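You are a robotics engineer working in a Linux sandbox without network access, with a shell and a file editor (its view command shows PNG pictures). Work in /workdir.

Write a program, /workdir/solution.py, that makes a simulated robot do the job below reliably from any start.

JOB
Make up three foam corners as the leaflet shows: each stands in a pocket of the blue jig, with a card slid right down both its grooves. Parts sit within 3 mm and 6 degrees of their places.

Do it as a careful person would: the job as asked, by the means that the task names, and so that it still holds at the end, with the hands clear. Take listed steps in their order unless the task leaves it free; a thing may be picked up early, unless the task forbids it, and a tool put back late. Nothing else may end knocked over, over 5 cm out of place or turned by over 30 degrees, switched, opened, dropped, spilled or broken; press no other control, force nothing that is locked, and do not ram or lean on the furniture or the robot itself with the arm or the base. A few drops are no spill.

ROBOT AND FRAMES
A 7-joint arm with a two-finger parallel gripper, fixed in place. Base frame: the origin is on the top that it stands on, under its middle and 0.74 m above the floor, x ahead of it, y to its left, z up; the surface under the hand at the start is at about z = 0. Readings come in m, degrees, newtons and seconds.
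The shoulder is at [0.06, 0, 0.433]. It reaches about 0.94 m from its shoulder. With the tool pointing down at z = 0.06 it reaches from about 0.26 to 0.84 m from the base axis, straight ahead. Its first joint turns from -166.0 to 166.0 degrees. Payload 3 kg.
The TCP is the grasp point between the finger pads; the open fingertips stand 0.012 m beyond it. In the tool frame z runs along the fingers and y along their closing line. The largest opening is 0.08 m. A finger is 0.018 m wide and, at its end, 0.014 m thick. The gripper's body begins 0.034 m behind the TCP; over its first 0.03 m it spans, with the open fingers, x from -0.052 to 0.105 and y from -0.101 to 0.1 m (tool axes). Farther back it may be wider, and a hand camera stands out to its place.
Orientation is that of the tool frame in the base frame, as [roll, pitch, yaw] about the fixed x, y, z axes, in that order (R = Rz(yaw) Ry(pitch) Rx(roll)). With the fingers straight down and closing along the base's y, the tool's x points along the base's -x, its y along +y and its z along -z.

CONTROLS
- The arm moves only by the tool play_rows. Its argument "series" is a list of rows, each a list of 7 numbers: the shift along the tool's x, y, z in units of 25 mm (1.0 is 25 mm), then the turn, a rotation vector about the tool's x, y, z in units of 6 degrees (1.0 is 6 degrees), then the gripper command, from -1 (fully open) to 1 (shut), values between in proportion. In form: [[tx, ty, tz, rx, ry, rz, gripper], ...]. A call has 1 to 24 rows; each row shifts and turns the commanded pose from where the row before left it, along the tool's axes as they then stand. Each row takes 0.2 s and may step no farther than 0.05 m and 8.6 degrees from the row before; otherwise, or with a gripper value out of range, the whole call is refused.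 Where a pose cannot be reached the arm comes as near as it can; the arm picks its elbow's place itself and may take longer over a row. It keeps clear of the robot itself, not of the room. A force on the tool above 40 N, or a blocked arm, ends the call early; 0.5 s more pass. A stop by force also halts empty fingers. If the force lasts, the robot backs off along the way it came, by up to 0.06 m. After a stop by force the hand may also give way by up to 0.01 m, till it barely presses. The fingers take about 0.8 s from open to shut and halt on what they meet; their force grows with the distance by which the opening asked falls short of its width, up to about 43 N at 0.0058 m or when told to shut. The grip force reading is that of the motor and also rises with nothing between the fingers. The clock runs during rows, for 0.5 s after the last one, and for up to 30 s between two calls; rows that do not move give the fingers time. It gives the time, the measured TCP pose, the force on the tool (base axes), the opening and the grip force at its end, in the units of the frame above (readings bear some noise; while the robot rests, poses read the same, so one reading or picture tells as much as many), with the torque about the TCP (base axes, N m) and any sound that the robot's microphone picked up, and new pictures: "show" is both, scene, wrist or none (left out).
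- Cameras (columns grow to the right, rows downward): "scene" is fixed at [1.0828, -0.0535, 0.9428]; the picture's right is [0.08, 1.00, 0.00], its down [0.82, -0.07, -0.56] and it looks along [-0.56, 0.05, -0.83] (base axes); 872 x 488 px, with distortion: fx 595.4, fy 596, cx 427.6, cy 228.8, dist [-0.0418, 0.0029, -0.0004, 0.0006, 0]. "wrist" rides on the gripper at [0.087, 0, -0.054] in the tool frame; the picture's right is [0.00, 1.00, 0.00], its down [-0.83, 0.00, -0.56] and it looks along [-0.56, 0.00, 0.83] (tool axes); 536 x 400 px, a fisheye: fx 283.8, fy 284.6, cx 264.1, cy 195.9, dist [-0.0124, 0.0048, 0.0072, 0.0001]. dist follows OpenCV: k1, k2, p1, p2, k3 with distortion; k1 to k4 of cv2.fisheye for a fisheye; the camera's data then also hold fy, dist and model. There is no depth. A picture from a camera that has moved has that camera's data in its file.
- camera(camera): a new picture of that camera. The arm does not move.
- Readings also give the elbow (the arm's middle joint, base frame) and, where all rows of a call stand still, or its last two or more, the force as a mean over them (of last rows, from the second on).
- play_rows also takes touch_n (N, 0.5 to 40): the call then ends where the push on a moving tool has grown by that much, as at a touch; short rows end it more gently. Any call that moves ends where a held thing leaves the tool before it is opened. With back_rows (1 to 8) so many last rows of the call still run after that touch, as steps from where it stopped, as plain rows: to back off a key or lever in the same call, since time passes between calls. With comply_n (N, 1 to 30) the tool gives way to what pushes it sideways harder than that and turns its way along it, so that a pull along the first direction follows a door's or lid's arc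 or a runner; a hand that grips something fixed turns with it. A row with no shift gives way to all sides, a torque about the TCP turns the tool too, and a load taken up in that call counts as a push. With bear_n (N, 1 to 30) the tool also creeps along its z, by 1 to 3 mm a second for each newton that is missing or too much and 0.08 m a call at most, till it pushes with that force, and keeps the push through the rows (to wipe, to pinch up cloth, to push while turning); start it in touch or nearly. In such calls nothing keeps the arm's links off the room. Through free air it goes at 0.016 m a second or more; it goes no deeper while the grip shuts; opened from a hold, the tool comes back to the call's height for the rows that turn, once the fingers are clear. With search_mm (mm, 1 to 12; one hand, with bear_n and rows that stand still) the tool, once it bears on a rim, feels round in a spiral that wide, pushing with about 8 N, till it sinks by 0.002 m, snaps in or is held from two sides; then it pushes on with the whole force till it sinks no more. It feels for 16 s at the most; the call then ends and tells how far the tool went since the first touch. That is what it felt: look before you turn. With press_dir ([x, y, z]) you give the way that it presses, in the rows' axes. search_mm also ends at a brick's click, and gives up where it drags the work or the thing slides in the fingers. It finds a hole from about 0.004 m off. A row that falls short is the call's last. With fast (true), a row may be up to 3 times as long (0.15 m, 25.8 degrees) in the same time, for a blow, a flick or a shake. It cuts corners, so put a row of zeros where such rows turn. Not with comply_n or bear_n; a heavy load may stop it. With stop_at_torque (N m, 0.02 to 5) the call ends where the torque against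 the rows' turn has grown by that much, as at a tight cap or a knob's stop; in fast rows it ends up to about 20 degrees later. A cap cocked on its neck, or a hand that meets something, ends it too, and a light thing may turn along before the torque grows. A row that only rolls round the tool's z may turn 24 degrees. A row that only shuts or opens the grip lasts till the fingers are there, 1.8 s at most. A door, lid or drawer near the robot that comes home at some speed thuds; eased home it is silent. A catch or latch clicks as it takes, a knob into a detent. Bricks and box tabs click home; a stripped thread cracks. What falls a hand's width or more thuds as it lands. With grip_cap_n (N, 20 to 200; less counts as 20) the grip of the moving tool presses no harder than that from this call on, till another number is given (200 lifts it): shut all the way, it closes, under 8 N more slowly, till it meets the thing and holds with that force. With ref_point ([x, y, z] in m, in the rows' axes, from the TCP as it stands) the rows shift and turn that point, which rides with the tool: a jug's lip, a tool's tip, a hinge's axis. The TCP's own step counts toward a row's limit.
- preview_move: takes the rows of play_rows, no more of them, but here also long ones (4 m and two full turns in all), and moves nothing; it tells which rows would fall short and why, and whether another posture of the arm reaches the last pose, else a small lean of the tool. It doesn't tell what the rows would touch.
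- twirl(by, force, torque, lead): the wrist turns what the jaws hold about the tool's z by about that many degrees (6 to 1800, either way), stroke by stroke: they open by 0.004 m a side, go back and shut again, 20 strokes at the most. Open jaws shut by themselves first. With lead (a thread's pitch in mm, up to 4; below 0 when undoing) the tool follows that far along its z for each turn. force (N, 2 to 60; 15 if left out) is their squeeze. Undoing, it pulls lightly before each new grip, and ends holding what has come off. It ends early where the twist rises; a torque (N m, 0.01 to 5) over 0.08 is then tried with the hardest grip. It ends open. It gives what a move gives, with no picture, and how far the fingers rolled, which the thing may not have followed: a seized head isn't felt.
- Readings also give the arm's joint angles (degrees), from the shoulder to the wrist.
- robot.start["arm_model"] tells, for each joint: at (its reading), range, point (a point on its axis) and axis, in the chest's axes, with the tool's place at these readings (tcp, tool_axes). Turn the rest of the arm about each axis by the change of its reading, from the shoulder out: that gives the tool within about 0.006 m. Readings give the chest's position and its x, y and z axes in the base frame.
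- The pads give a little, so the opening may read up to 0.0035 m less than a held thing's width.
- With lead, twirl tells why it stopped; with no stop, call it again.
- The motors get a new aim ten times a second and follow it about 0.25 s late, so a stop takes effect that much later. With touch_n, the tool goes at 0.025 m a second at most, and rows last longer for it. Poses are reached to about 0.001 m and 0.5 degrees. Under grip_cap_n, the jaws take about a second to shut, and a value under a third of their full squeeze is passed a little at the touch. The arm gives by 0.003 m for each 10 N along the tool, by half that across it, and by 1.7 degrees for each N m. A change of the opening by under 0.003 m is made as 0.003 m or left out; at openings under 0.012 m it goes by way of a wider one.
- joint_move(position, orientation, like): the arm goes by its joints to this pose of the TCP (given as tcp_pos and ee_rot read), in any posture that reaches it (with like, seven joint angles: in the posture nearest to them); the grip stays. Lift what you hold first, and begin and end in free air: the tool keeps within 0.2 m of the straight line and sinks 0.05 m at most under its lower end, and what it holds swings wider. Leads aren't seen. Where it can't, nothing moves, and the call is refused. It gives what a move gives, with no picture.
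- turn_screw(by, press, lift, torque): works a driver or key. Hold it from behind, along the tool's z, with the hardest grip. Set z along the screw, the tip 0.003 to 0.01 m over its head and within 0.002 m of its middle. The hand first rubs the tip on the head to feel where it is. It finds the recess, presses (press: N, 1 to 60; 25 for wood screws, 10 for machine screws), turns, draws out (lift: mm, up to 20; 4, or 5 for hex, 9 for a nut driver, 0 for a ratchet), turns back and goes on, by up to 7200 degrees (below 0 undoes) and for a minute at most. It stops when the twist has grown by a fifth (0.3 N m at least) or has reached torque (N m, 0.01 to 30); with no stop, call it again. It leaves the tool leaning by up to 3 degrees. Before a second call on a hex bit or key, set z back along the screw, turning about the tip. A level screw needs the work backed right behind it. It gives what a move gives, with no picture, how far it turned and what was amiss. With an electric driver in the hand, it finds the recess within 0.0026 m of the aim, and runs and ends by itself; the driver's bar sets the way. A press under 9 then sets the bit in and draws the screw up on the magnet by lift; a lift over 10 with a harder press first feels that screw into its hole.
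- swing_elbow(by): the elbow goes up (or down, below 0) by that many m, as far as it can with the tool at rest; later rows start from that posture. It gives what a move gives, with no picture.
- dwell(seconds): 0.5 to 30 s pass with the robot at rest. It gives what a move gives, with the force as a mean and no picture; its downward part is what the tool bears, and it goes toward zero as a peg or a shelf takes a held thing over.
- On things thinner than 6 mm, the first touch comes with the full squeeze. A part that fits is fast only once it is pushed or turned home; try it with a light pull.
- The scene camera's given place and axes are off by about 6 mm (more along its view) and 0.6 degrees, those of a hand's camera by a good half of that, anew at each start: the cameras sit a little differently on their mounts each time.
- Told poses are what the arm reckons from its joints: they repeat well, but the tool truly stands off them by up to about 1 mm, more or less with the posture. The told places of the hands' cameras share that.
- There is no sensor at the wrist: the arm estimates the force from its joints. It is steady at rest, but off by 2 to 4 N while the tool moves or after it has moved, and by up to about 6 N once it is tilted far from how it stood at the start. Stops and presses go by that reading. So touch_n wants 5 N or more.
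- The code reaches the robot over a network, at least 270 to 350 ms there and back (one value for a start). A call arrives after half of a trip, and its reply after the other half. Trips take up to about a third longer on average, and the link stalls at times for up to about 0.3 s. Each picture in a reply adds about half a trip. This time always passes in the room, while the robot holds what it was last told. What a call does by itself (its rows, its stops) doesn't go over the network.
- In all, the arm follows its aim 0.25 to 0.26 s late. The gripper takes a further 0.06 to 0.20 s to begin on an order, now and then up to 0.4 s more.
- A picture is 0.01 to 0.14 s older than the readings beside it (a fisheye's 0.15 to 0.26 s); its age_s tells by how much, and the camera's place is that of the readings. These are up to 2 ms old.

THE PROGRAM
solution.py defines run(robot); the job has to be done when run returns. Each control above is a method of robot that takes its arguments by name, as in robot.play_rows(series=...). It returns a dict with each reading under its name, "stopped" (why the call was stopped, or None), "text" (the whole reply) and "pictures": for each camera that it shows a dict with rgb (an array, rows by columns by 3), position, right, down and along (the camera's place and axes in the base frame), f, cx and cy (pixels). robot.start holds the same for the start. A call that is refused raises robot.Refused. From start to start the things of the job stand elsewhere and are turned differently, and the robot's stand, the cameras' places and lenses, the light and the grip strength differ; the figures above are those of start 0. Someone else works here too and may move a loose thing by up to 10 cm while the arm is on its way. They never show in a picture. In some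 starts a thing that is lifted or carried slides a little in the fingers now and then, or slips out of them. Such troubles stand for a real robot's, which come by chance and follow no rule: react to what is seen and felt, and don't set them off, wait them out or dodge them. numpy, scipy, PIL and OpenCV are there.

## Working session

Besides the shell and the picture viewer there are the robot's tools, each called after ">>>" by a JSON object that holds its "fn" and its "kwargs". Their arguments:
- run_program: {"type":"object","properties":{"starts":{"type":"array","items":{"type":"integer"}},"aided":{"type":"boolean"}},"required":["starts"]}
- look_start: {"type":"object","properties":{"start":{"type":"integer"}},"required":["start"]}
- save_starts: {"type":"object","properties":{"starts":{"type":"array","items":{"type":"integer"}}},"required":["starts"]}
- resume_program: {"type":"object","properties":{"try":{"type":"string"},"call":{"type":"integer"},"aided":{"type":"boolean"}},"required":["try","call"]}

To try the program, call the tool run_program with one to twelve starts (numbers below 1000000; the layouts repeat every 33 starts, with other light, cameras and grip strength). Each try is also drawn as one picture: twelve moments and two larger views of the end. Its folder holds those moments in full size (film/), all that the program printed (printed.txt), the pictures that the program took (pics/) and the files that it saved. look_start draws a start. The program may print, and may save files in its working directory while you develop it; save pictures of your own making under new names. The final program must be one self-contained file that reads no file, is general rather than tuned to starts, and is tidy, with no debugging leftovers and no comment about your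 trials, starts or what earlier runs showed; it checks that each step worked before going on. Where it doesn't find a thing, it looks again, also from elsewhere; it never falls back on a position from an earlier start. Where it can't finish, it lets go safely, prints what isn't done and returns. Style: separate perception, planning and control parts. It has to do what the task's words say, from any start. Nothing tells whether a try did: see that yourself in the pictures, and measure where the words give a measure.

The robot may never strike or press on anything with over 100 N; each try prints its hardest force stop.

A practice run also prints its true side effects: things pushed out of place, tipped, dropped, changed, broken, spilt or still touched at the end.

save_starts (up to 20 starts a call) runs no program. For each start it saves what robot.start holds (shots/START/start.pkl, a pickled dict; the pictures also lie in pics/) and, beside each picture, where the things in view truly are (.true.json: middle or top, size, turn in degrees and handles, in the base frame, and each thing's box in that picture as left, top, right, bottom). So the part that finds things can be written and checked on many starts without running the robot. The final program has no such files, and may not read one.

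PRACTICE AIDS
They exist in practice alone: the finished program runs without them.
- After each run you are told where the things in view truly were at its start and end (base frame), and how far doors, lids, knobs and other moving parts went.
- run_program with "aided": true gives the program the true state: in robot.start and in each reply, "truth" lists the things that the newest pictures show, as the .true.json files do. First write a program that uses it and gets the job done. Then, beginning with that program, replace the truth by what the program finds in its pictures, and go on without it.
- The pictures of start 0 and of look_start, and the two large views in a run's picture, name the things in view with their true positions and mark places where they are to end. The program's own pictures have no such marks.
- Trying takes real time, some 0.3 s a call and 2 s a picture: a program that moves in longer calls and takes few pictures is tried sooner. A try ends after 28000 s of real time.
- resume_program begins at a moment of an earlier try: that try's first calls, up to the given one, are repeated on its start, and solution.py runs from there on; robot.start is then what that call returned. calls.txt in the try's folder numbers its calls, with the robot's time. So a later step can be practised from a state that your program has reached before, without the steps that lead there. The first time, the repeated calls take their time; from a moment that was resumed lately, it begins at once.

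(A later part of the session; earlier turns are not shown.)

```bash
cd /workdir && cat src/c_stray.py
```

```text
CARD_FACE = np.array(list(itertools.product(np.linspace(-22, 22, 7), [0], np.linspace(-37.5, 37.5, 11)))) * MM
FOAM_FRAME = 0.96 * (FOAM.edge_points - FOAM.middle)[np.abs(FOAM.edge_points[:, :2]).max(axis=1) > 44 * MM][::5]
CARD_OUTLINE = np.array([[-25.5, 0, 0], [25.5, 0, 0], [25.5, 0, 82], [-25.5, 0, 82]]) * MM
END_FOR_END = turn_about(CARD.middle, [0, 1, 0], 180)
FOAM_LOOKALIKES = [turn_about(*change) for change in [
    (FOAM.middle, APEX, 180), *((FOAM.middle, way, 180) for way in WALL_WAYS), (FOAM.middle, UP, 90), (FOAM.middle, UP, -90),
    *((APEX_FOOT, unit(UP + WALL_WAYS.sum(axis=0)), angle) for angle in (120, -120))]]


def stray_evidence(view, solid, things):
    """A map: 1 where a card's or corner's colour shows that no known one explains, 0 where one could hide, else -1."""
    def covered(parts):
        cover = np.zeros(view.image.shape[:2], np.uint8)
        for part, pose in parts:
            pixels = view.project(transform(pose, part.edge_points))
            cv2.fillConvexPoly(cover, cv2.convexHull(np.round(pixels).astype(np.int32)), 1)
        return cv2.dilate(cover, np.ones((5, 5), np.uint8)) > 0

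    colour = view.colour("kraft" if solid is CARD else "pale")
    colour = cv2.morphologyEx(colour, cv2.MORPH_OPEN, np.ones((5, 5), np.uint8))
    hiding = view.hand + tall(things)
    hidden, alike = covered(hiding), covered([thing for thing in hiding if (thing[0] is CARD) == (solid is CARD)])
    return cv2.GaussianBlur((np.where(hidden, colour, 2 * colour - 1) * ~alike).astype(np.float32), (0, 0), 1.5)


def stray_hints(views, maps, area, size, count=3):
    """Places within an area where the views agree on evidence of a thing of some size, the likeliest first."""
    cell = 6 * MM
    grid = np.stack(np.meshgrid(*(np.arange(*span, cell) for span in [*area.T, (MM, 0.14)]), indexing="ij"), axis=-1)
    votes = 0
    for view, evidence in zip(views, maps):
        vote = evidence_at(view, evidence, grid.reshape(len(grid), -1, 3))
        votes = votes + np.minimum(vote, 3 * vote).reshape(grid.shape[:3])
    mass, hints = gaussian_filter(np.maximum(votes - len(views) / 3, 0), size / 4 / cell, mode="constant"), []
    mass *= np.exp(-(np.linalg.norm(grid[..., :2] - area.mean(axis=0), axis=-1) / 0.2) ** 2)
    while len(hints) < count and mass.max() > 0.01:
        hints.append(grid[np.unravel_index(mass.argmax(), mass.shape)])
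        mass[np.linalg.norm((grid - hints[-1])[..., :2], axis=-1) < size] = 0
    return hints


def breed(merits, mean, scatter, spread, tribes):
    """Rows of figures that have the most merit, bred from random ones round a mean; the best first."""
    chance, brood = np.random.default_rng(0), 40
    rows = mean + scatter * chance.uniform(-1, 1, (4000, len(mean)))
    best = np.argsort(-merits(rows))[:3 * tribes:3]
    for scale in np.geomspace(1, 0.04, 22):
        changes = chance.normal(0, scale, (tribes, brood, len(mean))) * spread
        changes[:, 0] = 0
        rows = (rows[best, None] + changes).reshape(-1, len(mean))
        scores = merits(rows)
        best = scores.reshape(tribes, brood).argmax(axis=1) + brood * np.arange(tribes)
    return rows[best[np.argsort(-scores[best])]]


def distinct(poses):
    return [pose for i, pose in enumerate(poses) if all(apart(pose, other)[1] > 5 for other in poses[:i])]


def evidence_at(view, evidence, points):
    pixels = view.project(points)
    return view.sample(evidence, pixels) * view.frames(pixels)


def stray_guesses(views, maps, solid, hint, tribes):
    """Poses of a thing near a hint that cover the most evidence; the best first."""
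    def merits(rows):
        middles, axes = rows[:, :3], Rotation.from_rotvec(rows[:, 3:], degrees=True).as_matrix()
        points = middles[:, None] + (CARD_FACE if solid is CARD else FOAM_FRAME) @ axes.transpose(0, 2, 1)
        total = 10 * np.minimum(points[..., 2].min(axis=1), 0)
        for view, evidence in zip(views, maps):
            weight = 1.0
            if solid is CARD:
                weight = np.abs(np.sum(unit(view.eye - middles) * axes[..., 1], axis=1))
                weight *= (np.linalg.norm(view.eye - hint) / np.linalg.norm(view.eye - middles, axis=1)) ** 2
            total += weight * evidence_at(view, evidence, points).mean(axis=1)
        return total

    rows = breed(merits, np.r_[hint, 0, 0, 0], doubts(15, 15, 160, 160), doubts(8, 8, 22, 22), tribes)
    return [step_pose(row) @ make_pose(-solid.middle) for row in rows]


def fit_stray(views, solid, guess, things):
    """A thing's pose near a guess, its likeness there, and the weight of the edges that bear it out."""
    pose = fit_edges(views, solid, guess, doubts(5, 5, 6, 6), things, (8, 6, 4, 3, 2) if solid is FOAM else (4, 3, 2, 2))[0]
    edges, counts = np.array([edge_support(view, solid, pose, things) for view in views]).T
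    colours, areas = np.array([colour_support(view, solid, pose, things) for view in views]).T
    merit = edges @ counts / (counts.sum() + 10) * ramp(colours @ areas / (areas.sum() + 10), 0.3, 0.7)
    return pose, merit, (merit - 0.5) * (counts.sum() if merit > 0.5 else 1)


def find_stray(views, solid, area, things):
    """The pose and the likeness of a card or corner that lies anyhow within an area and is none of the known things."""
    maps, fits = [stray_evidence(view, solid, things) for view in views], [(None, 0.0, -1.0)]
    size, tribes, lookalikes = (0.09, 30, FOAM_LOOKALIKES) if solid is FOAM else (0.06, 12, [])
    for hint in stray_hints(views, maps, area, size):
        guesses = distinct(stray_guesses(views, maps, solid, hint, tribes))
        near = [fit_stray(views, solid, guess, things) for guess in guesses[:tribes // 3]]
        best = max(near, key=lambda fit: fit[2])[0]
        near += [fit_stray(views, solid, best @ change, things) for change in lookalikes]
        fits += [fit for fit in near if lowest(solid, fit[0]) > -8 * MM]
        if max(fit[1] for fit in fits) > 0.72:
            break
    return max(fits, key=lambda fit: fit[2])[:2]


def find_leaflet(view, jig):
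    """The pose and the likeness of the leaflet, which leans back near the jig and faces it."""
    def merits(rows):
        axes = Rotation.from_rotvec(rows[:, 2:] * UP, degrees=True).as_matrix() @ LEANING
        feet = rows[:, None] * [1, 1, 0]
        inside, outside = (feet + points @ axes.transpose(0, 2, 1) for points in rims)
        within, beyond = (evidence_at(view, evidence, points).mean(axis=1) for points in (inside, outside))
        on_table = evidence_at(view, view.colour("table"), outside[:, rims[1][:, 2] < 0]).mean(axis=1)
        facing = np.einsum("ni,ni->n", axes[..., 1], unit(feet[:, 0] - jig[:3, 3])) > 0.5
        return facing * (2 * within - beyond + on_table)

    face = LEAFLET.edge_points[LEAFLET.edge_points[:, 1] == 0][::5]
    rims = [LEAFLET.middle + (face - LEAFLET.middle) * scale for scale in (0.9, 1.1)]
    evidence = cv2.GaussianBlur(2 * view.colour("pale") - 1, (0, 0), 2.5)
    rows = breed(merits, np.r_[jig[:2, 3], 0], [0.5, 0.5, 180], [0.04, 0.04, 12], 60)
    guesses = distinct([level_pose(x, y, 0, yaw) @ make_pose(axes=LEANING) for x, y, yaw in rows])
    fits = [locate(view, LEAFLET, guess, doubts(12, 12, 1, 2), (), slide_ranges(18, 5, 3)) for guess in guesses[:6]]
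    return max(fits, key=lambda fit: fit[1])
```

```bash
cd /workdir && cat src/c_find.py
```

```text
CLEAR, CERTAIN, SURE, LIKELY, POSSIBLE = 0.82, 0.78, 0.68, 0.55, 0.35


def doubts(across, height, lean, yaw):
    """Six figures of doubt about a pose, from millimetres and degrees."""
    return np.array([across * MM, across * MM, height * MM, lean, lean, yaw])


class Kind:
    """How a kind of thing is looked for: by the outline of its main face, of one colour, at one height."""

    def __init__(self, solid, colour, outline, level, foot, yaws, lean):
        self.solid, self.colour, self.outline = solid, colour, np.array(outline) * MM
        self.level, self.foot, self.yaws, self.lean = level * MM, foot * MM, yaws, lean


def rectangle(length, width):
    return [(-length / 2, -width / 2), (length / 2, -width / 2), (length / 2, width / 2), (-length / 2, width / 2)]


FOAMS = Kind(FOAM, "white", [(-45, -45), (-25, -45), (-25, 25), (45, 25), (45, 45), (-45, 45)],
             105, 5, range(0, 360, 6), 3.0)
JIGS = Kind(JIG, "blue", rectangle(345, 120), 14, 0, range(0, 180, 3), 0.1)
STANDS = Kind(STAND, "wood", rectangle(170, 170), 6, 0, range(0, 90, 4), 0.1)
WORKSPACE = np.array([[-0.25, -0.85], [1.1, 0.85]])


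def plan_pixels(view, level, area, cell):
    """The pixels of a grid on a level plane, and which of them the picture covers."""
    xs, ys = (np.arange(area[0][i], area[1][i], cell) for i in (0, 1))
    pixels = view.project(np.dstack([*np.meshgrid(xs, ys), np.full((len(ys), len(xs)), level)]))
    return pixels, view.frames(pixels, 2)


def outline_candidates(view, kind, area, count):
    """Poses where the kind's colour fills its outline and an edge runs round it, the best first."""
    cell = 3 * MM
    half = int(np.linalg.norm(kind.outline, axis=1).max() / cell) + 6
    pixels, covered = plan_pixels(view, kind.level, area, cell)
    colour = np.pad(view.sample(view.colour(kind.colour), pixels) * covered, half).astype(np.float32)
    flat = view.sample(view.image, pixels)
    dx, dy = (np.pad(cv2.Sobel(flat, cv2.CV_32F, *order, scale=1 / 8) * covered[..., None],
                     ((half, half), (half, half), (0, 0))) for order in ((1, 0), (0, 1)))
    xx, xy, yy = (dx * dx).sum(axis=2), (dx * dy).sum(axis=2), (dy * dy).sum(axis=2)
    best, turns = np.zeros(covered.shape, np.float32), np.zeros(covered.shape)

    def mean_under(image, mask):
        return cv2.matchTemplate(image, (mask / mask.sum()).astype(np.float32), cv2.TM_CCORR)

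    for yaw in kind.yaws:
        corners = np.round((kind.outline @ turn(UP, yaw)[:2, :2].T / cell + half) * 16).astype(np.int32)
        inside, *lines = np.zeros((3, 2 * half + 1, 2 * half + 1), np.uint8)
        cv2.fillPoly(inside, [corners], 1, shift=4)
        for i, (a, b) in enumerate(zip(corners, np.roll(corners, -1, axis=0))):
            cv2.line(lines[i % 2], a.tolist(), b.tolist(), 1, shift=4)
        c, s = float(np.cos(np.radians(yaw))), float(np.sin(np.radians(yaw)))
        slopes = [np.sqrt(np.abs(a * a * xx + 2 * a * b * xy + b * b * yy)) for a, b in ((-s, c), (c, s))]
        edges = 0
        for line, across, along in zip(lines, slopes, slopes[::-1]):
            strength = np.maximum(across - 1.2 * along - 1, 0)
            edges = edges + mean_under(cv2.GaussianBlur(strength / (strength + 5), (0, 0), 0.8), line) / 2
        filled = mean_under(colour, cv2.erode(inside, np.ones((3, 3), np.uint8)))
        if kind.solid is not FOAM:
            edges = edges + 0.4 * (filled - mean_under(colour, cv2.dilate(inside, np.ones((9, 9), np.uint8)) - inside))
        score = edges * ramp(filled, 0.1, 0.7)
        turns[score > best] = yaw
        best = np.maximum(best, score)
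    found = []
    while len(found) < count and best.max() > 0.1:
        row, column = np.unravel_index(best.argmax(), best.shape)
        found.append(level_pose(area[0][0] + column * cell, area[0][1] + row * cell, kind.foot, turns[row, column]))
        cv2.circle(best, (int(column), int(row)), 8, 0, -1)
    return found


def likeness(view, solid, pose, others=()):
    """From 0 to 1: how well the picture shows that thing at that pose."""
    edges, count = edge_support(view, solid, pose, others)
    colours = colour_support(view, solid, pose, others)[0]
    return edges * ramp(colours, 0.3, 0.7) * ramp(count / len(solid.edge_points), 0.03, 0.14)


def stands_on_table(view, solid, pose):
    """Whether table or board shows round a thing's foot."""
    radius = np.abs(solid.corners[:, :2]).max(axis=0) * 1.15 + 20 * MM
    angles = np.radians(np.arange(0, 360, 10))
    ring = np.clip(np.c_[np.cos(angles), np.sin(angles)] * 1.3, -1, 1) * radius
    points = transform(pose, np.c_[ring, np.zeros(len(ring))])
    pixels = view.project(points[view.sees(points, [(solid, pose)])])
    return np.sum(view.sample(view.colour("table") + view.colour("wood"), pixels)) > max(0.25 * len(pixels), 3)


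def locate(view, solid, guess, doubt, others=(), ranges=None, pivot=np.eye(4)):
    """A thing's pose near a guess, and its likeness there."""
    starts = [guess] + (search_nearby(view, solid, guess, ranges, others, pivot) if ranges else [])
    fits = [fit_edges([view], solid, start, doubt, others, prior=guess)[0] for start in starts]
    merits = [likeness(view, solid, pose, others) for pose in fits]
    best = int(np.argmax(merits)) if max(merits) > merits[0] + 0.05 else 0
    return fits[best], merits[best]


def slide_ranges(across, yaw, step=1.5):
    return {0: (across * MM, step * MM), 1: (across * MM, step * MM), 5: (yaw, step * 1.3)}


def placed(pose, parts):
    return [(solid, pose @ place) for solid, place in parts]


def cards_in(stand, slots):
    return [(CARD, stand @ SLOTS[i]) for i in slots]


def cards_show(view, stand, load, others=()):
    """From 0 to 1: how much kraft shows where the cards of a stand would be."""
    cards = placed(stand, load)
    shares, counts = np.array([colour_support(view, *card, [*others, (STAND, stand), *cards[:i], *cards[i + 1:]])
                               for i, card in enumerate(cards)]).T
    return ramp((shares @ counts + 8) / (counts.sum() + 10), -0.1, 0.75)


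def find_things(view, kind, area=WORKSPACE, others=(), tries=6, load=()):
    """Things of a kind that stand upright within an area: (pose, likeness), the best first.

    The load is what such a thing carries, as (shape, pose in its frame).
    """
    height_doubt = 2.0 if view.calibrated else 8.0
    doubt = doubts(10, height_doubt, max(kind.lean, height_doubt / 8), 6)
    found = []
    for candidate in outline_candidates(view, kind, area, tries):
        if kind is FOAMS and any(apart(candidate, pose)[0] < 0.06 and merit > 0.7 for pose, merit in found):
            continue
        for yaw in {JIG: (0, 180), STAND: (0, 90, 180, 270)}.get(kind.solid, (0,)):
            guess = candidate @ level_pose(0, 0, 0, yaw)
            if stands_on_table(view, kind.solid, guess):
                pose, merit = locate(view, kind.solid, guess, doubt, [*others, *placed(guess, load)],
                                     slide_ranges(9, 6, 2.2))
                found.append((pose, merit * (cards_show(view, pose, load, others) if kind is STANDS and load else 1)))
    kept = []
    for pose, merit in sorted(found, key=lambda item: -item[1]):
        better = [(kind.solid, other) for other, _ in kept]
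        if gap([(kind.solid, pose)], [*better, *others]) > -8 * MM:
            kept.append((pose, likeness(view, FOAM, pose, [*others, *better]) if kind is FOAMS else merit))
    return sorted(kept, key=lambda item: -item[1])


def rim_points(view, start, others):
    """Points where a view shows the table to end, sought along the y of a pose on it."""
    sides, lengths = np.arange(-0.22, 0.225, 0.01), np.arange(0, 0.35, MM)
    points = transform(start, [[x, y, 0] for x in sides for y in lengths])
    seen = view.sees(points, others).reshape(len(sides), -1)
    table = view.sample(view.colour("table"), view.project(points).reshape(len(sides), -1, 2))
    ends = np.cumsum((table - 0.5) * seen, axis=1).argmax(axis=1)
    clear = np.array([10 < end < len(lengths) - 10 and row[end - 10:end + 10].all() for row, end in zip(seen, ends)])
    return transform(start, np.c_[sides, lengths[ends] + MM / 2, 0 * sides][clear])


def in_line(points, pose, within):
    return points[np.abs(transform(inverse(pose), points)[:, 1]) < within]


class Edge:
    """A straight stretch of the table's edge: a pose on it whose y points off the table, and its span along x."""

    def __init__(self, points, guess):
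        self.points = in_line(points, guess, 5 * MM)
        along, across, _ = transform(inverse(guess), self.points).T
        slope, offset = siegelslopes(across, along)
        self.pose = guess @ level_pose(0, offset, 0, np.degrees(np.arctan(slope)))
        self.span = along.min(), along.max()

    def along(self, pose):
        return transform(inverse(self.pose), pose[:3, 3])[0]

    def inside(self, pose):
        """How far a place lies within the edge."""
        return -transform(inverse(self.pose), pose[:3, 3])[1]

    def extended(self, views, place, others):
        """The edge as far as it also shows in some views of a place."""
        start = self.pose @ make_pose((self.along(place), -0.1, 0))
        return Edge(np.vstack([self.points, *(rim_points(view, start, others) for view in views)]), self.pose)


def table_edge(view, start, others):
    """The table's edge that runs about along the x of a pose on the table; None if it doesn't show."""
    points = rim_points(view, start, others)
    guesses = [level_pose(*point, yaw_of(start) + yaw) for point in points for yaw in range(-24, 25)]
    guess = max(guesses, key=lambda pose: len(in_line(points, pose, 2 * MM)), default=start)
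    return Edge(points, guess) if len(in_line(points, guess, 2 * MM)) >= 12 else None


def locate_by_stages(view, solid, guess, stages, clear, others=(), pivot=np.eye(4)):
    """Locate a thing in ever wider searches, each (doubt, ranges), till it shows clearly."""
    best = guess, 0.0
    for stage, (doubt, ranges) in enumerate(stages):
        pose, merit = locate(view, solid, guess, doubt, others, ranges, pivot)
        if stage == 0 or merit > max(best[1] + 0.05, LIKELY):
            best = pose, merit
        if best[1] > clear:
            break
    return best


def fit_held_corner(view, foam):
    """A held corner's pose, wherever it has slid or swung between the pads; None if it doesn't show."""
    stages = [(doubts(slide / 2, slide / 2, max(swing, skew) / 4, 2 + skew / 6),
               {0: (slide * MM, step * MM), 2: (slide * MM, step * MM), 3: (skew, step), 4: (swing, step)})
              for slide, swing, skew, step in ((10, 12, 0, 1.5), (22, 40, 0, 2.5), (21, 15, 21, 3), (24, 100, 0, 4))]
    pose, merit = locate_by_stages(view, FOAM, foam, stages, SURE, pivot=inverse(foam) @ view.tool)
    return pose if merit > LIKELY else None


def strip_along(view, start, end, before):
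    """The picture, free of its tint, on a strip from before one point to another: half a pixel a sample."""
    first, last = view.project(np.array([start, end]))
    way = unit(last - first)
    along, across = np.arange(-before, np.linalg.norm(last - first), 0.5), np.arange(-14, 14.1, 0.5)
    pixels = first + along[:, None, None] * way + across[None, :, None] * way[::-1] * [1, -1]
    return view.sample(view.image, pixels) / np.exp(view.cast), pixels


def ridge_of(values, distance):
    """How far each value of a strip exceeds those at a distance on either side of it."""
    return values - np.maximum(np.roll(values, distance, axis=1), np.roll(values, -distance, axis=1))


def line_start(ridge, pixels, least):
    """The pixel where a thin line begins that runs on to the strip's end; None if there is no such line."""
    column = np.maximum(ridge[len(ridge) // 2:], 0).mean(axis=0).argmax()
    if not 8 <= column < ridge.shape[1] - 8:
        return None
    strength = ridge[:, column - 4:column + 5].max(axis=1)
    present = strength > least
    row = int((np.cumsum(~present) - np.cumsum(present)).argmax())
    if present[row:].mean() < 0.6 or not 8 <= row < len(ridge) - 30:
        return None
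    rising = np.clip(strength[row - 8:row + 8] / np.median(strength[row + 6:row + 24]), 0, 1)
    weights = np.maximum(ridge[row + 4:row + 40, column - 8:column + 9], 0).sum(axis=0)
    middle = weights @ pixels[row + 7, column - 8:column + 9] / weights.sum()
    return middle + (0.5 - rising.sum()) * (pixels[1, 0] - pixels[0, 0])


def card_tip(view, card):
    """The pixel of the near low corner of a card in the fingers, which is seen edge on."""
    strip, pixels = strip_along(view, *transform(card, [CARD_TIP, (CARD_TIP + CARD_SHOULDER) / 2]), 40)
    return line_start(ridge_of(np.maximum(strip[..., 0] - strip[..., 2], 0), 13), pixels, 9)


def card_heel(view, card):
    """The pixel of the far top corner of a card in the fingers."""
    strip, pixels = strip_along(view, *transform(card, [CARD_HEEL, CARD_SHOULDER]), 14)
    levels = np.log(strip + 8)
    brown, dark = ridge_of(levels[..., 0] - levels[..., 2], 10), ridge_of(-levels[..., 1], 10)
    return line_start(np.minimum(np.maximum(brown, 0.4 * dark), 0.3), pixels, 0.12)


def fit_held_card(view, card):
    """A held card's pose, shifted so that its corners lie where the picture shows them; None if it doesn't show."""
    tip, heel = card_tip(view, card), card_heel(view, card)
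    if tip is None:
        return None

    def misses(shift, heel):
        shown = view.project(transform(card, np.array([CARD_TIP, CARD_HEEL]) + shift * MM))
        sliding = [shift[2], 2.5] if heel is None else [shift[2] / 6, shown[1, 1] - heel[1]]
        return np.r_[(shown[0] - tip) / 0.4, shift[:2] / [1.5, 3], sliding]

    fits = [least_squares(misses, np.zeros(3), args=[pixel]) for pixel in (None, heel)]
    return card @ make_pose(min(fits, key=lambda fit: fit.cost).x * MM)


def groove_shows(view, foam, groove):
    """Whether a view looks at the open side of a groove."""
    return transform(inverse(foam @ GROOVES[groove]), view.eye)[1] < -0.03


def card_stands_proud(view, foam, groove):
    """How far the card in a groove stands above its place; None if no card shows there."""
    heights = np.arange(60, 170) * MM
    points = np.array([[[x * MM, MM, z] for z in heights] for x in (-8, -4, 0, 4, 8)])
    pixels = view.project(transform(foam @ GROOVES[groove], points))
    kraft = np.median(view.sample(view.colour("dull kraft"), pixels) * view.frames(pixels), axis=0) > 0.5
    if kraft[:15].mean() < 0.6:
        return None
    return heights[8 + np.convolve(kraft[8:], np.ones(3))[2:].argmin()] - MM / 2 - CARD_HEIGHT


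class Eyes:
    """Takes pictures and knows how the hand's camera sits."""

    def __init__(self, arm, start):
        wrist, scene = start["pictures"]["wrist"], start["pictures"]["scene"]
        self.arm = arm
        self.mount, self.mount_error = inverse(arm.tool) @ camera_pose(wrist), None
        rows, columns = wrist["rgb"].shape[:2]
        self.wrist_cast = colour_cast(wrist["rgb"][int(0.92 * rows):, columns // 3:2 * columns // 3])
        self.scene_cast = colour_cast(scene["rgb"])

    def wrist(self):
        picture = self.arm.picture("wrist")
        tool = make_pose(self.arm.tool[:3, 3], camera_pose(picture)[:3, :3] @ self.mount[:3, :3].T)
        return View(picture, self.wrist_cast, tool @ self.mount, self.mount_error, tool, self.arm.opening)

    def scene(self):
        picture = self.arm.picture("scene")
        return View(picture, self.scene_cast, camera_pose(picture), tool=self.arm.tool, opening=self.arm.opening)

    def calibrate(self, views, sightings):
        """Fit the mount's error to views of the jig from several sides; gives the jig's pose."""
        mount_doubt, jig_doubt = doubts(5, 8, 0.5, 0.5), doubts(20, 0.3, 0.1, 5)
        level = level_pose(*sightings[0][:2, 3], 0, yaw_of(sightings[0]))

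        def misses(values):
            error, jig = step_pose(values[:6] * mount_doubt), level @ step_pose(values[6:] * jig_doubt)
            return np.concatenate([step_between(jig, view.told @ error @ inverse(view.pose) @ seen)
                                   / doubts(0.7, 1, 0.5, 0.3) for view, seen in zip(views, sightings)] + [values])

        values = least_squares(misses, np.zeros(12), loss="soft_l1").x
        for view in views:
            view.pose = view.told @ step_pose(values[:6] * mount_doubt)
        jig, self.mount_error = fit_edges(views, JIG, level @ step_pose(values[6:] * jig_doubt), jig_doubt,
                                          mount_doubt=mount_doubt, prior=level)
        return jig
```

```bash
cd /workdir && cat src/d_plan.py
```

```text
# ======================================================================================
# Planning
# ======================================================================================

HAND_DOWN = np.diag([-1.0, 1.0, -1.0])
TRAVEL_HEIGHT, CARRY_HEIGHT, SWING_HEIGHT, SEARCH_HEIGHT, OVER_LEAFLET = 0.19, 0.225, 0.26, 0.32, 0.36
INNER_RADIUS, CARD_RADIUS = 0.36, 0.33
CARD_GRIP_DEPTHS = 8 * MM, 5 * MM, 2 * MM
FOAM_OPENING, CARD_OPENING, RAIL_OPENING, RAIL_GRIP = 46 * MM, 22 * MM, 30 * MM, 22 * MM
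LEAST_SPARE, MOST_LEAN, WIDEST_BEARING = 3 * MM, 56, 105
LEVEL, STANDING, TUMBLED = 3, 8, 35


class Reach:
    """What the arm can reach, from the arm's own model."""

    def __init__(self, start):
        model = start["arm_model"]
        points, along = np.array(model["point"]), np.array(model["tool_axes"])[2]
        self.shoulder = np.array(start["chest position"]) + points[0] @ np.array(start["chest axes"])
        self.upper_arm, self.forearm = np.linalg.norm([points[3] - points[0], points[4] - points[3]], axis=1)
        self.stretch = self.upper_arm + self.forearm
        self.least_bend = model["range"][5][0] + angle_between(points[4] - points[3], model["axis"][4])
        hand = np.array(model["tcp"]) - points[4]
        self.hand_length = abs(hand @ along)
        self.wrist_offset = np.sqrt(hand @ hand - self.hand_length ** 2)
        self.roll_range = -np.array(model["range"][6])[::-1]

    def spare(self, tool):
        """How much farther the arm could stretch at this pose of the tool."""
        back = self.shoulder - (tool[:3, 3] - self.hand_length * tool[:3, 2])
        height = back @ tool[:3, 2]
        return self.stretch - np.hypot(height, np.linalg.norm(back - height * tool[:3, 2]) - self.wrist_offset)

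    def radius(self, pose):
        return np.linalg.norm((pose[:3, 3] - self.shoulder)[:2])

    def bearing(self, position):
        return np.degrees(np.arctan2(position[1] - self.shoulder[1], position[0] - self.shoulder[0]))

    def outward(self, pose):
        return unit((pose[:3, 3] - self.shoulder) * [1, 1, 0])

    def at_radius(self, tool, radius):
        return shifted(tool, self.outward(tool) * (radius - self.radius(tool)))

    def kept_out(self, tool, radius=INNER_RADIUS):
        """The pose, moved away from the robot's body if it lies inside the radius."""
        return self.at_radius(tool, max(radius, self.radius(tool)))

    def within(self, tool):
        """The pose, drawn in towards the robot as far as the arm needs to reach it."""
        while self.spare(tool) < LEAST_SPARE and self.radius(tool) > INNER_RADIUS:
            tool = self.at_radius(tool, self.radius(tool) - 3 * MM)
        return tool

    def split(self, tool):
        """A tool's turn as its lean from straight down and its heading, counted as the last joint counts it."""
        axis = np.cross(-UP, tool[:3, 2])
        lean = axis / max(np.linalg.norm(axis), 1e-12) * angle_between(-UP, tool[:3, 2])
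        upright = make_pose(axes=Rotation.from_rotvec(-lean, degrees=True).as_matrix() @ tool[:3, :3] @ HAND_DOWN)
        middle = self.roll_range.mean() + self.bearing(tool[:3, 3])
        return lean, middle + (yaw_of(upright) - middle + 180) % 360 - 180

    def roll_spare(self, tool):
        """About how many degrees the last joint stands from its nearer stop."""
        roll = self.split(tool)[1] - self.bearing(tool[:3, 3])
        return min(roll - self.roll_range[0], self.roll_range[1] - roll)

    def bend_spare(self, tool):
        """About how many degrees farther the hand could lean outwards at its wrist, with the elbow up."""
        outward = self.outward(tool)
        lean = np.arcsin(tool[:3, 2] @ outward)
        wrist = (tool[:3, 3] - self.shoulder - self.hand_length * tool[:3, 2]
                 - self.wrist_offset * (np.cos(lean) * outward + np.sin(lean) * UP))
        span = np.linalg.norm(wrist)
        corner = np.arccos(min(1, (span ** 2 + self.forearm ** 2 - self.upper_arm ** 2) / (2 * span * self.forearm)))
        return angle_between(wrist, -UP) - np.degrees(corner + lean) - self.least_bend

    def allows(self, poses, stretch=LEAST_SPARE, roll=15):
        """Whether the arm can take all these poses of the tool with so much to spare."""
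        return all(self.spare(tool) > stretch and self.roll_spare(tool) > roll and self.bend_spare(tool) > roll / 3
                   for tool in poses)

    def upright_place(self, tool):
        """The pose, moved to where the upper arm stands nearly upright, so that its roll hardly swings the hand."""
        return shifted(self.at_radius(at_height(tool, 0.4), 0.6), self.hand_length * (tool[:3, 2] + UP))

    def plain_posture(self, tool):
        """Rough joint angles for a pose, with the elbow straight up."""
        bearing = self.bearing(tool[:3, 3])
        return np.array([bearing, 10, 0, 110, 0, 60, bearing - self.split(tool)[1]])

    def path(self, start, goal, stride, turn_stride=8.0):
        """Poses along the straight line, the hand turning the way round that keeps its last joint in range."""
        (lean0, yaw0), (lean1, yaw1) = self.split(start), self.split(goal)
        if apart(start, goal)[1] < 20:
            yaw1 = yaw0 + (yaw1 - yaw0 + 180) % 360 - 180
        swing = np.hypot(np.linalg.norm(lean1 - lean0), yaw1 - yaw0) * 1.1
        count = int(max(1, np.ceil(apart(start, goal)[0] / stride), np.ceil(swing / turn_stride)))
        least = min(self.radius(start), self.radius(goal), INNER_RADIUS) - MM

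        def pose_at(part):
            lean = Rotation.from_rotvec(lean0 + part * (lean1 - lean0), degrees=True).as_matrix()
            axes = lean @ turn(UP, yaw0 + part * (yaw1 - yaw0)) @ HAND_DOWN
            return self.kept_out(make_pose(start[:3, 3] + part * (goal[:3, 3] - start[:3, 3]), axes), least)

        for count in range(count, 10 * count):
            poses = [pose_at(part) for part in np.arange(1, count + 1) / count]
            if max(np.linalg.norm((a - b)[:3, 3]) for a, b in zip(poses, [start] + poses)) < 1.15 * stride:
                break
        return poses


def backed_off(tool, distance):
    return tool @ make_pose((0, 0, -distance))


def at_height(pose, height):
    return shifted(pose, (height - pose[2, 3]) * UP)


def viewpoint(reach, mount, target, heading, height, slope=60):
    """A pose of the tool at a height from which the hand's camera looks down a slope at a point, along a heading."""
    natural = np.degrees(np.arcsin(mount[2, 2]))
    outward = heading + (reach.bearing(target) - heading + 180) % 360 - 180
    options = itertools.product(np.linspace(heading, outward, 7), range(slope, 14, -7), (0, 20, -20, 40, -40))
    for way, tilt, pan in sorted(options, key=lambda o: abs(o[0] - heading) - 2 * o[1] + abs(o[2]) / 3):
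        upright = turn(UP, way + pan) @ HAND_DOWN
        axes = turn(upright[:, 1], tilt - natural) @ upright
        sight, tool = turn(UP, -pan) @ axes @ mount[:3, 2], make_pose(target - axes @ mount[:3, 3], axes)
        tool = reach.kept_out(shifted(tool, sight * (height - tool[2, 3]) / sight[2]))
        if reach.allows([tool], 0.015) and abs(reach.bearing(tool[:3, 3])) < WIDEST_BEARING:
            return tool
    raise Trouble("that place is too far away to look at")


def points_of(parts):
    return np.vstack([transform(pose, points) for solid, pose in parts for points in (solid.edge_points, solid.skin)])


def tall(things):
    return [thing for thing in things if thing[0] not in (JIG, STAND)]


def gap_from(points, things):
    return min([solid.nearest(transform(inverse(pose), points)) for solid, pose in things], default=FAR)


def gap(parts, things):
    """The least gap between some parts and some things, both lists of (shape, pose)."""
    return gap_from(points_of(parts), things)


def lowest(solid, pose):
    return transform(pose, solid.corners)[:, 2].min()


def clearance(parts, things):
    """The least gap between some parts and the things or the table."""
    return min(gap(parts, things), *(lowest(*part) - 6 * MM for part in parts))


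def whole_hand(tool, opening):
    return hand_parts(tool, opening) + [(HAND_FITTINGS, tool)]


def plan_crossing(reach, start, goal, height, obstacles):
    """Where the hand rises to and comes down from between two poses: at a height, or higher to clear obstacles."""
    for level in (height, OVER_LEAFLET):
        ends = [reach.within(reach.kept_out(at_height(pose, max(level, pose[2, 3])))) for pose in (start, goal)]
        if all(gap(whole_hand(pose, FOAM_OPENING), obstacles) > 0 for pose in reach.path(*ends, 0.05, 20)):
            break
    return ends


class Grasp:
    """A pinch on a corner's wall, or on its end with the lip. With a skew the corner swings square to the pads."""

    def __init__(self, wall, side, along, depth, pitch, skew=0):
        self.wall, self.skew, self.width = wall, skew, WALL if along < LIP_BEGINS else WALL_AND_LIP
        way = WALL_WAYS[wall]
        point = APEX_FOOT + along * way + self.width / 2 * WALL_WAYS[1 - wall] + (FOAM_HEIGHT - depth) * UP
        closing = np.cross(-UP, side * way)
        axes = turn(closing, side * pitch) @ np.c_[side * way, closing, -UP]
        self.tool = make_pose(point, turn(way, skew) @ axes)
        self.held = inverse(make_pose(point, axes))
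        self.cost = abs(pitch) + 2.5 * abs(skew) + 0.4 * abs(along - 56 * MM) / MM + 3 * (side < 0)
        self.upright = abs(pitch) <= 10


TOP_GRASPS = sorted((Grasp(*choice) for choice in itertools.product(
    (0, 1), (1, -1), np.array([49, 56, 63]) * MM, [11 * MM], range(-45, 46, 5), range(-40, 41, 5))), key=lambda g: g.cost)
END_GRASPS = [Grasp(wall, side, 83 * MM, depth, -pitch) for pitch in (45, 36, 54, 90, 70, 110, 135, 126, 144)
              for wall, side, depth in itertools.product((0, 1), (-1, 1), (20 * MM, 50 * MM))]
NIPS = [Grasp(wall, side, along * MM, depth * MM, -pitch, skew)
        for along, depth in ((83, 12), (90, 8), (93, 6), (96, 4)) for skew in (0, 10, -10, 20, -20)
        for wall, side, pitch in itertools.product((0, 1), (1, -1), (35, 45, 54))]
STANCES = [np.eye(4)] + [make_pose(45 * MM * UP, turn(np.cross(way, UP), 90)) @ make_pose(-FOAM.middle)
                         for way in WALL_WAYS]


def grasp_fits(reach, grasp, foam, things):
    tool = foam @ grasp.tool
    if lean_of(tool) > MOST_LEAN or not reach.allows([tool], 0, 20):
        return False
    way_in = [backed_off(tool, d) for d in (0, 0.012, 0.024)]
    return (all(clearance(whole_hand(pose, FOAM_OPENING), [(FOAM, foam)]) > 2 * MM for pose in way_in)
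            and clearance(whole_hand(foam @ inverse(grasp.held), grasp.width + 3 * MM), [(FOAM, foam)]) > 1 * MM
            and all(clearance(whole_hand(pose, FOAM_OPENING), things) > 4 * MM for pose in way_in[::2]))


def can_seat(reach, tool, things):
    """Whether the tool can take this pose to stand a corner in the jig."""
    return lean_of(tool) < 27.5 and reach.allows([tool], 0.015) and gap(whole_hand(tool, FOAM_OPENING), things) > 2 * MM


def plan_grasp(reach, foam, seat, things):
    """The best grasp of a corner's top, if possible one that serves to stand it in its seat too; None if there is none."""
    best = None
    for grasp in TOP_GRASPS:
        if best and grasp.cost >= best[0]:
            break
        tool, placing = foam @ grasp.tool, seat @ inverse(grasp.held)
        if reach.spare(tool) < LEAST_SPARE:
            continue
        direct = grasp.upright and reach.allows([placing], 0.02, 20)
        strain = np.interp(reach.spare(tool), (0, 0.01, 0.02), (25, 5, 0))
        cost = grasp.cost + strain + 0.2 * max(0, 70 - reach.roll_spare(tool))
        cramp = 0.2 * max(0, 70 - reach.roll_spare(placing)) + 0.5 * max(0, 0.34 - reach.radius(placing)) / MM
        cost += min(cramp, 29) if direct else 30
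        if (not best or cost < best[0]) and grasp_fits(reach, grasp, foam, things):
            best = cost, grasp


def plan_tug(reach, foam, nip, things):
    """The shift that draws a corner nearer to the robot and leaves it and the hand the most room."""
    def room(shift):
        parts = [(FOAM, foam), *whole_hand(foam @ nip.tool, FOAM_OPENING)]
        return min(gap(placed(make_pose(shift), parts), tall(things)), 0.01)

    return max((-length * turn(UP, yaw) @ reach.outward(foam)
                for length in (0.06, 0.04) for yaw in (0, 25, -25, 45, -45)), key=room)


def resting_places(reach, foam, held, landmarks, edge, things):
    """Free places within easy reach, near the landmarks, where a held corner can be put down to be taken anew.

    It is stood upright if the hand can lean that far, and else laid on a wall, crosswise to the arm.
    """
    stance = next(stance for stance in STANCES if lean_of(stance @ inverse(held)) < MOST_LEAN or stance is STANCES[-1])
    bounds, middle = cv2.convexHull(np.float32([pose[:2, 3] for pose in landmarks])), transform(foam, FOAM.middle)
    options = []
    for x, y in middle[:2] + np.array(list(itertools.product(np.arange(-0.4, 0.41, 0.025), repeat=2))):
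        spot, outside = level_pose(x, y, 6 * MM), max(0, -cv2.pointPolygonTest(bounds, (x, y), True))
        if outside < 0.1 and 0.42 < reach.radius(spot) < 0.76 and edge.inside(spot) > 0.07:
            options += [(np.hypot(*(middle[:2] - (x, y))) + 2 * outside + abs(swing) * MM, spot, swing)
                        for swing in range(-180, 180, 30)]
    for _, spot, swing in sorted(options, key=lambda option: option[0]):
        place = spot @ level_pose(0, 0, 0, yaw_of(foam @ inverse(stance)) + swing) @ stance
        tool = place @ inverse(held)
        if (reach.allows([tool], 0.02, 20) and abs(place[:3, 2] @ reach.outward(place)) < 0.6
                and gap([(FOAM, place)], things) > 25 * MM and clearance(whole_hand(tool, FOAM_OPENING), things) > 6 * MM):
            yield place


def plan_low_route(reach, start, goal, held, things):
    """Poses of the tool that carry a corner round the tall things; they end short of the goal where that can't be.

    The corner keeps to the stretch of table between the jig and the corners, where nothing else stands.
    """
    load = [(FOAM, start @ held), (FOAM, goal @ held)]
    bounds = cv2.convexHull(np.float32([point for solid, pose in things + load if solid in (FOAM, JIG)
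                                        for point in transform(pose, solid.corners)[:, :2]]))
    points = transform(inverse(start), points_of([load[0], *whole_hand(start, WALL)])[::5])

    def room(poses):
        return min(gap_from(transform(pose, points), tall(things)) for pose in poses)

    def free(first, last):
        poses = reach.path(first, last, 15 * MM)
        middles = [transform(pose @ held, FOAM.middle)[:2] for pose in poses]
        return (all(cv2.pointPolygonTest(bounds, middle.tolist(), True) > 0.02 for middle in middles)
                and all(reach.spare(pose) > 0 for pose in poses) and all(room([pose]) > least for pose in poses))

    least = min(12 * MM, room([start, goal]) - MM)
    shifts = [np.zeros(3)] + [turn(UP, yaw)[:, 0] * length for length in (0.06, 0.12) for yaw in range(0, 360, 30)]
    outs, ins = ([pose for pose in (shifted(end, shift) for shift in shifts) if free(end, pose)] for end in (start, goal))
    routes = sorted(itertools.product(outs, ins),
                    key=lambda route: sum(apart(*leg)[0] for leg in zip((start, *route), (*route, goal))))
    for route in routes[:60]:
        if free(*route):
            return [*route, goal]
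    return [min(outs + [start], key=lambda pose: apart(pose, goal)[0])]


def away_from_robot(reach, stand):
    """The level direction across the stand's slots that leads away from the robot."""
    across = stand[:3, 1] * [1, 1, 0]
    return across * np.sign(across @ (stand[:3, 3] - reach.shoulder))


def plan_card_order(reach, stand, slots, jig, strays):
    """Slots in the order to use them: those clear of stray things first, the outer line first, the jig's side first."""
    def rank(slot):
        card = stand @ SLOTS[slot]
        parts = [(CARD, card), *hand_parts(card @ inverse(card_in_hand(CARD_GRIP_DEPTHS[0])), CARD_OPENING)]
        return (gap(parts, strays) < MM, -round(SLOTS[slot][:3, 3] @ away, 3),
                apart(card, jig)[0])

    away = stand[:3, :3].T @ away_from_robot(reach, stand)
    return sorted(slots, key=rank)


def plan_stand_shift(reach, stand, slots, edge, things):
    """How to draw the stand away from the robot's body so that the hand gets at the cards in these slots."""
    def innermost(shift):
        return min(reach.radius(shifted(stand, shift * away) @ SLOTS[slot]) for slot in slots)

    shift, away = 0.0, away_from_robot(reach, stand)
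    if innermost(shift) < CARD_RADIUS - 0.015:
        while (innermost(shift) < CARD_RADIUS and edge.inside(shifted(stand, shift * away)) > 0.07
               and gap([(STAND, shifted(stand, (shift + 5 * MM) * away))], things) > 4 * MM):
            shift += 5 * MM
    return shift * away


def plan_rail_grasp(reach, stand, shift, things):
    """The pose of the tool that pinches a slot's rails and has room to slide the stand; None if there is none."""
    options = []
    for slot, flip in itertools.product(SLOTS, (0, 180)):
        tool = at_height(stand @ slot, RAIL_GRIP) @ make_pose(axes=turn(UP, flip) @ HAND_DOWN)
        way = [shifted(tool, part * shift) for part in np.linspace(0, 1, 5)]
        room = min(gap(whole_hand(pose, RAIL_OPENING), things) for pose in way)
        if room > 5 * MM and reach.roll_spare(tool) > 15:
            options.append((3 * min(room, 0.015) + reach.radius(way[-1]) + 1e-4 * reach.roll_spare(tool), tool))
    return max(options, key=lambda option: option[0])[1] if options else None


def card_in_hand(depth):
    """A card in the tool's frame, its x towards the camera, pinched so far below its top."""
    return inverse(make_pose((0, 0, CARD_HEIGHT - depth), np.diag([1.0, -1.0, -1.0])))


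def plan_card_grasp(reach, card, things):
    """The pose of the tool that pinches a card's top, and the card in the tool's frame."""
    options = []
    for flip, depth in itertools.product((0, 180), CARD_GRIP_DEPTHS):
        held = card_in_hand(depth)
        tool = card @ level_pose(0, 0, 0, flip) @ inverse(held)
        room = min(gap(whole_hand(tool, CARD_OPENING), things), 3 * MM)
        options.append((20 * room / MM + depth / MM + 0.2 * min(reach.roll_spare(tool), 90), tool, held))
    return max(options, key=lambda option: option[0])[1:]
```

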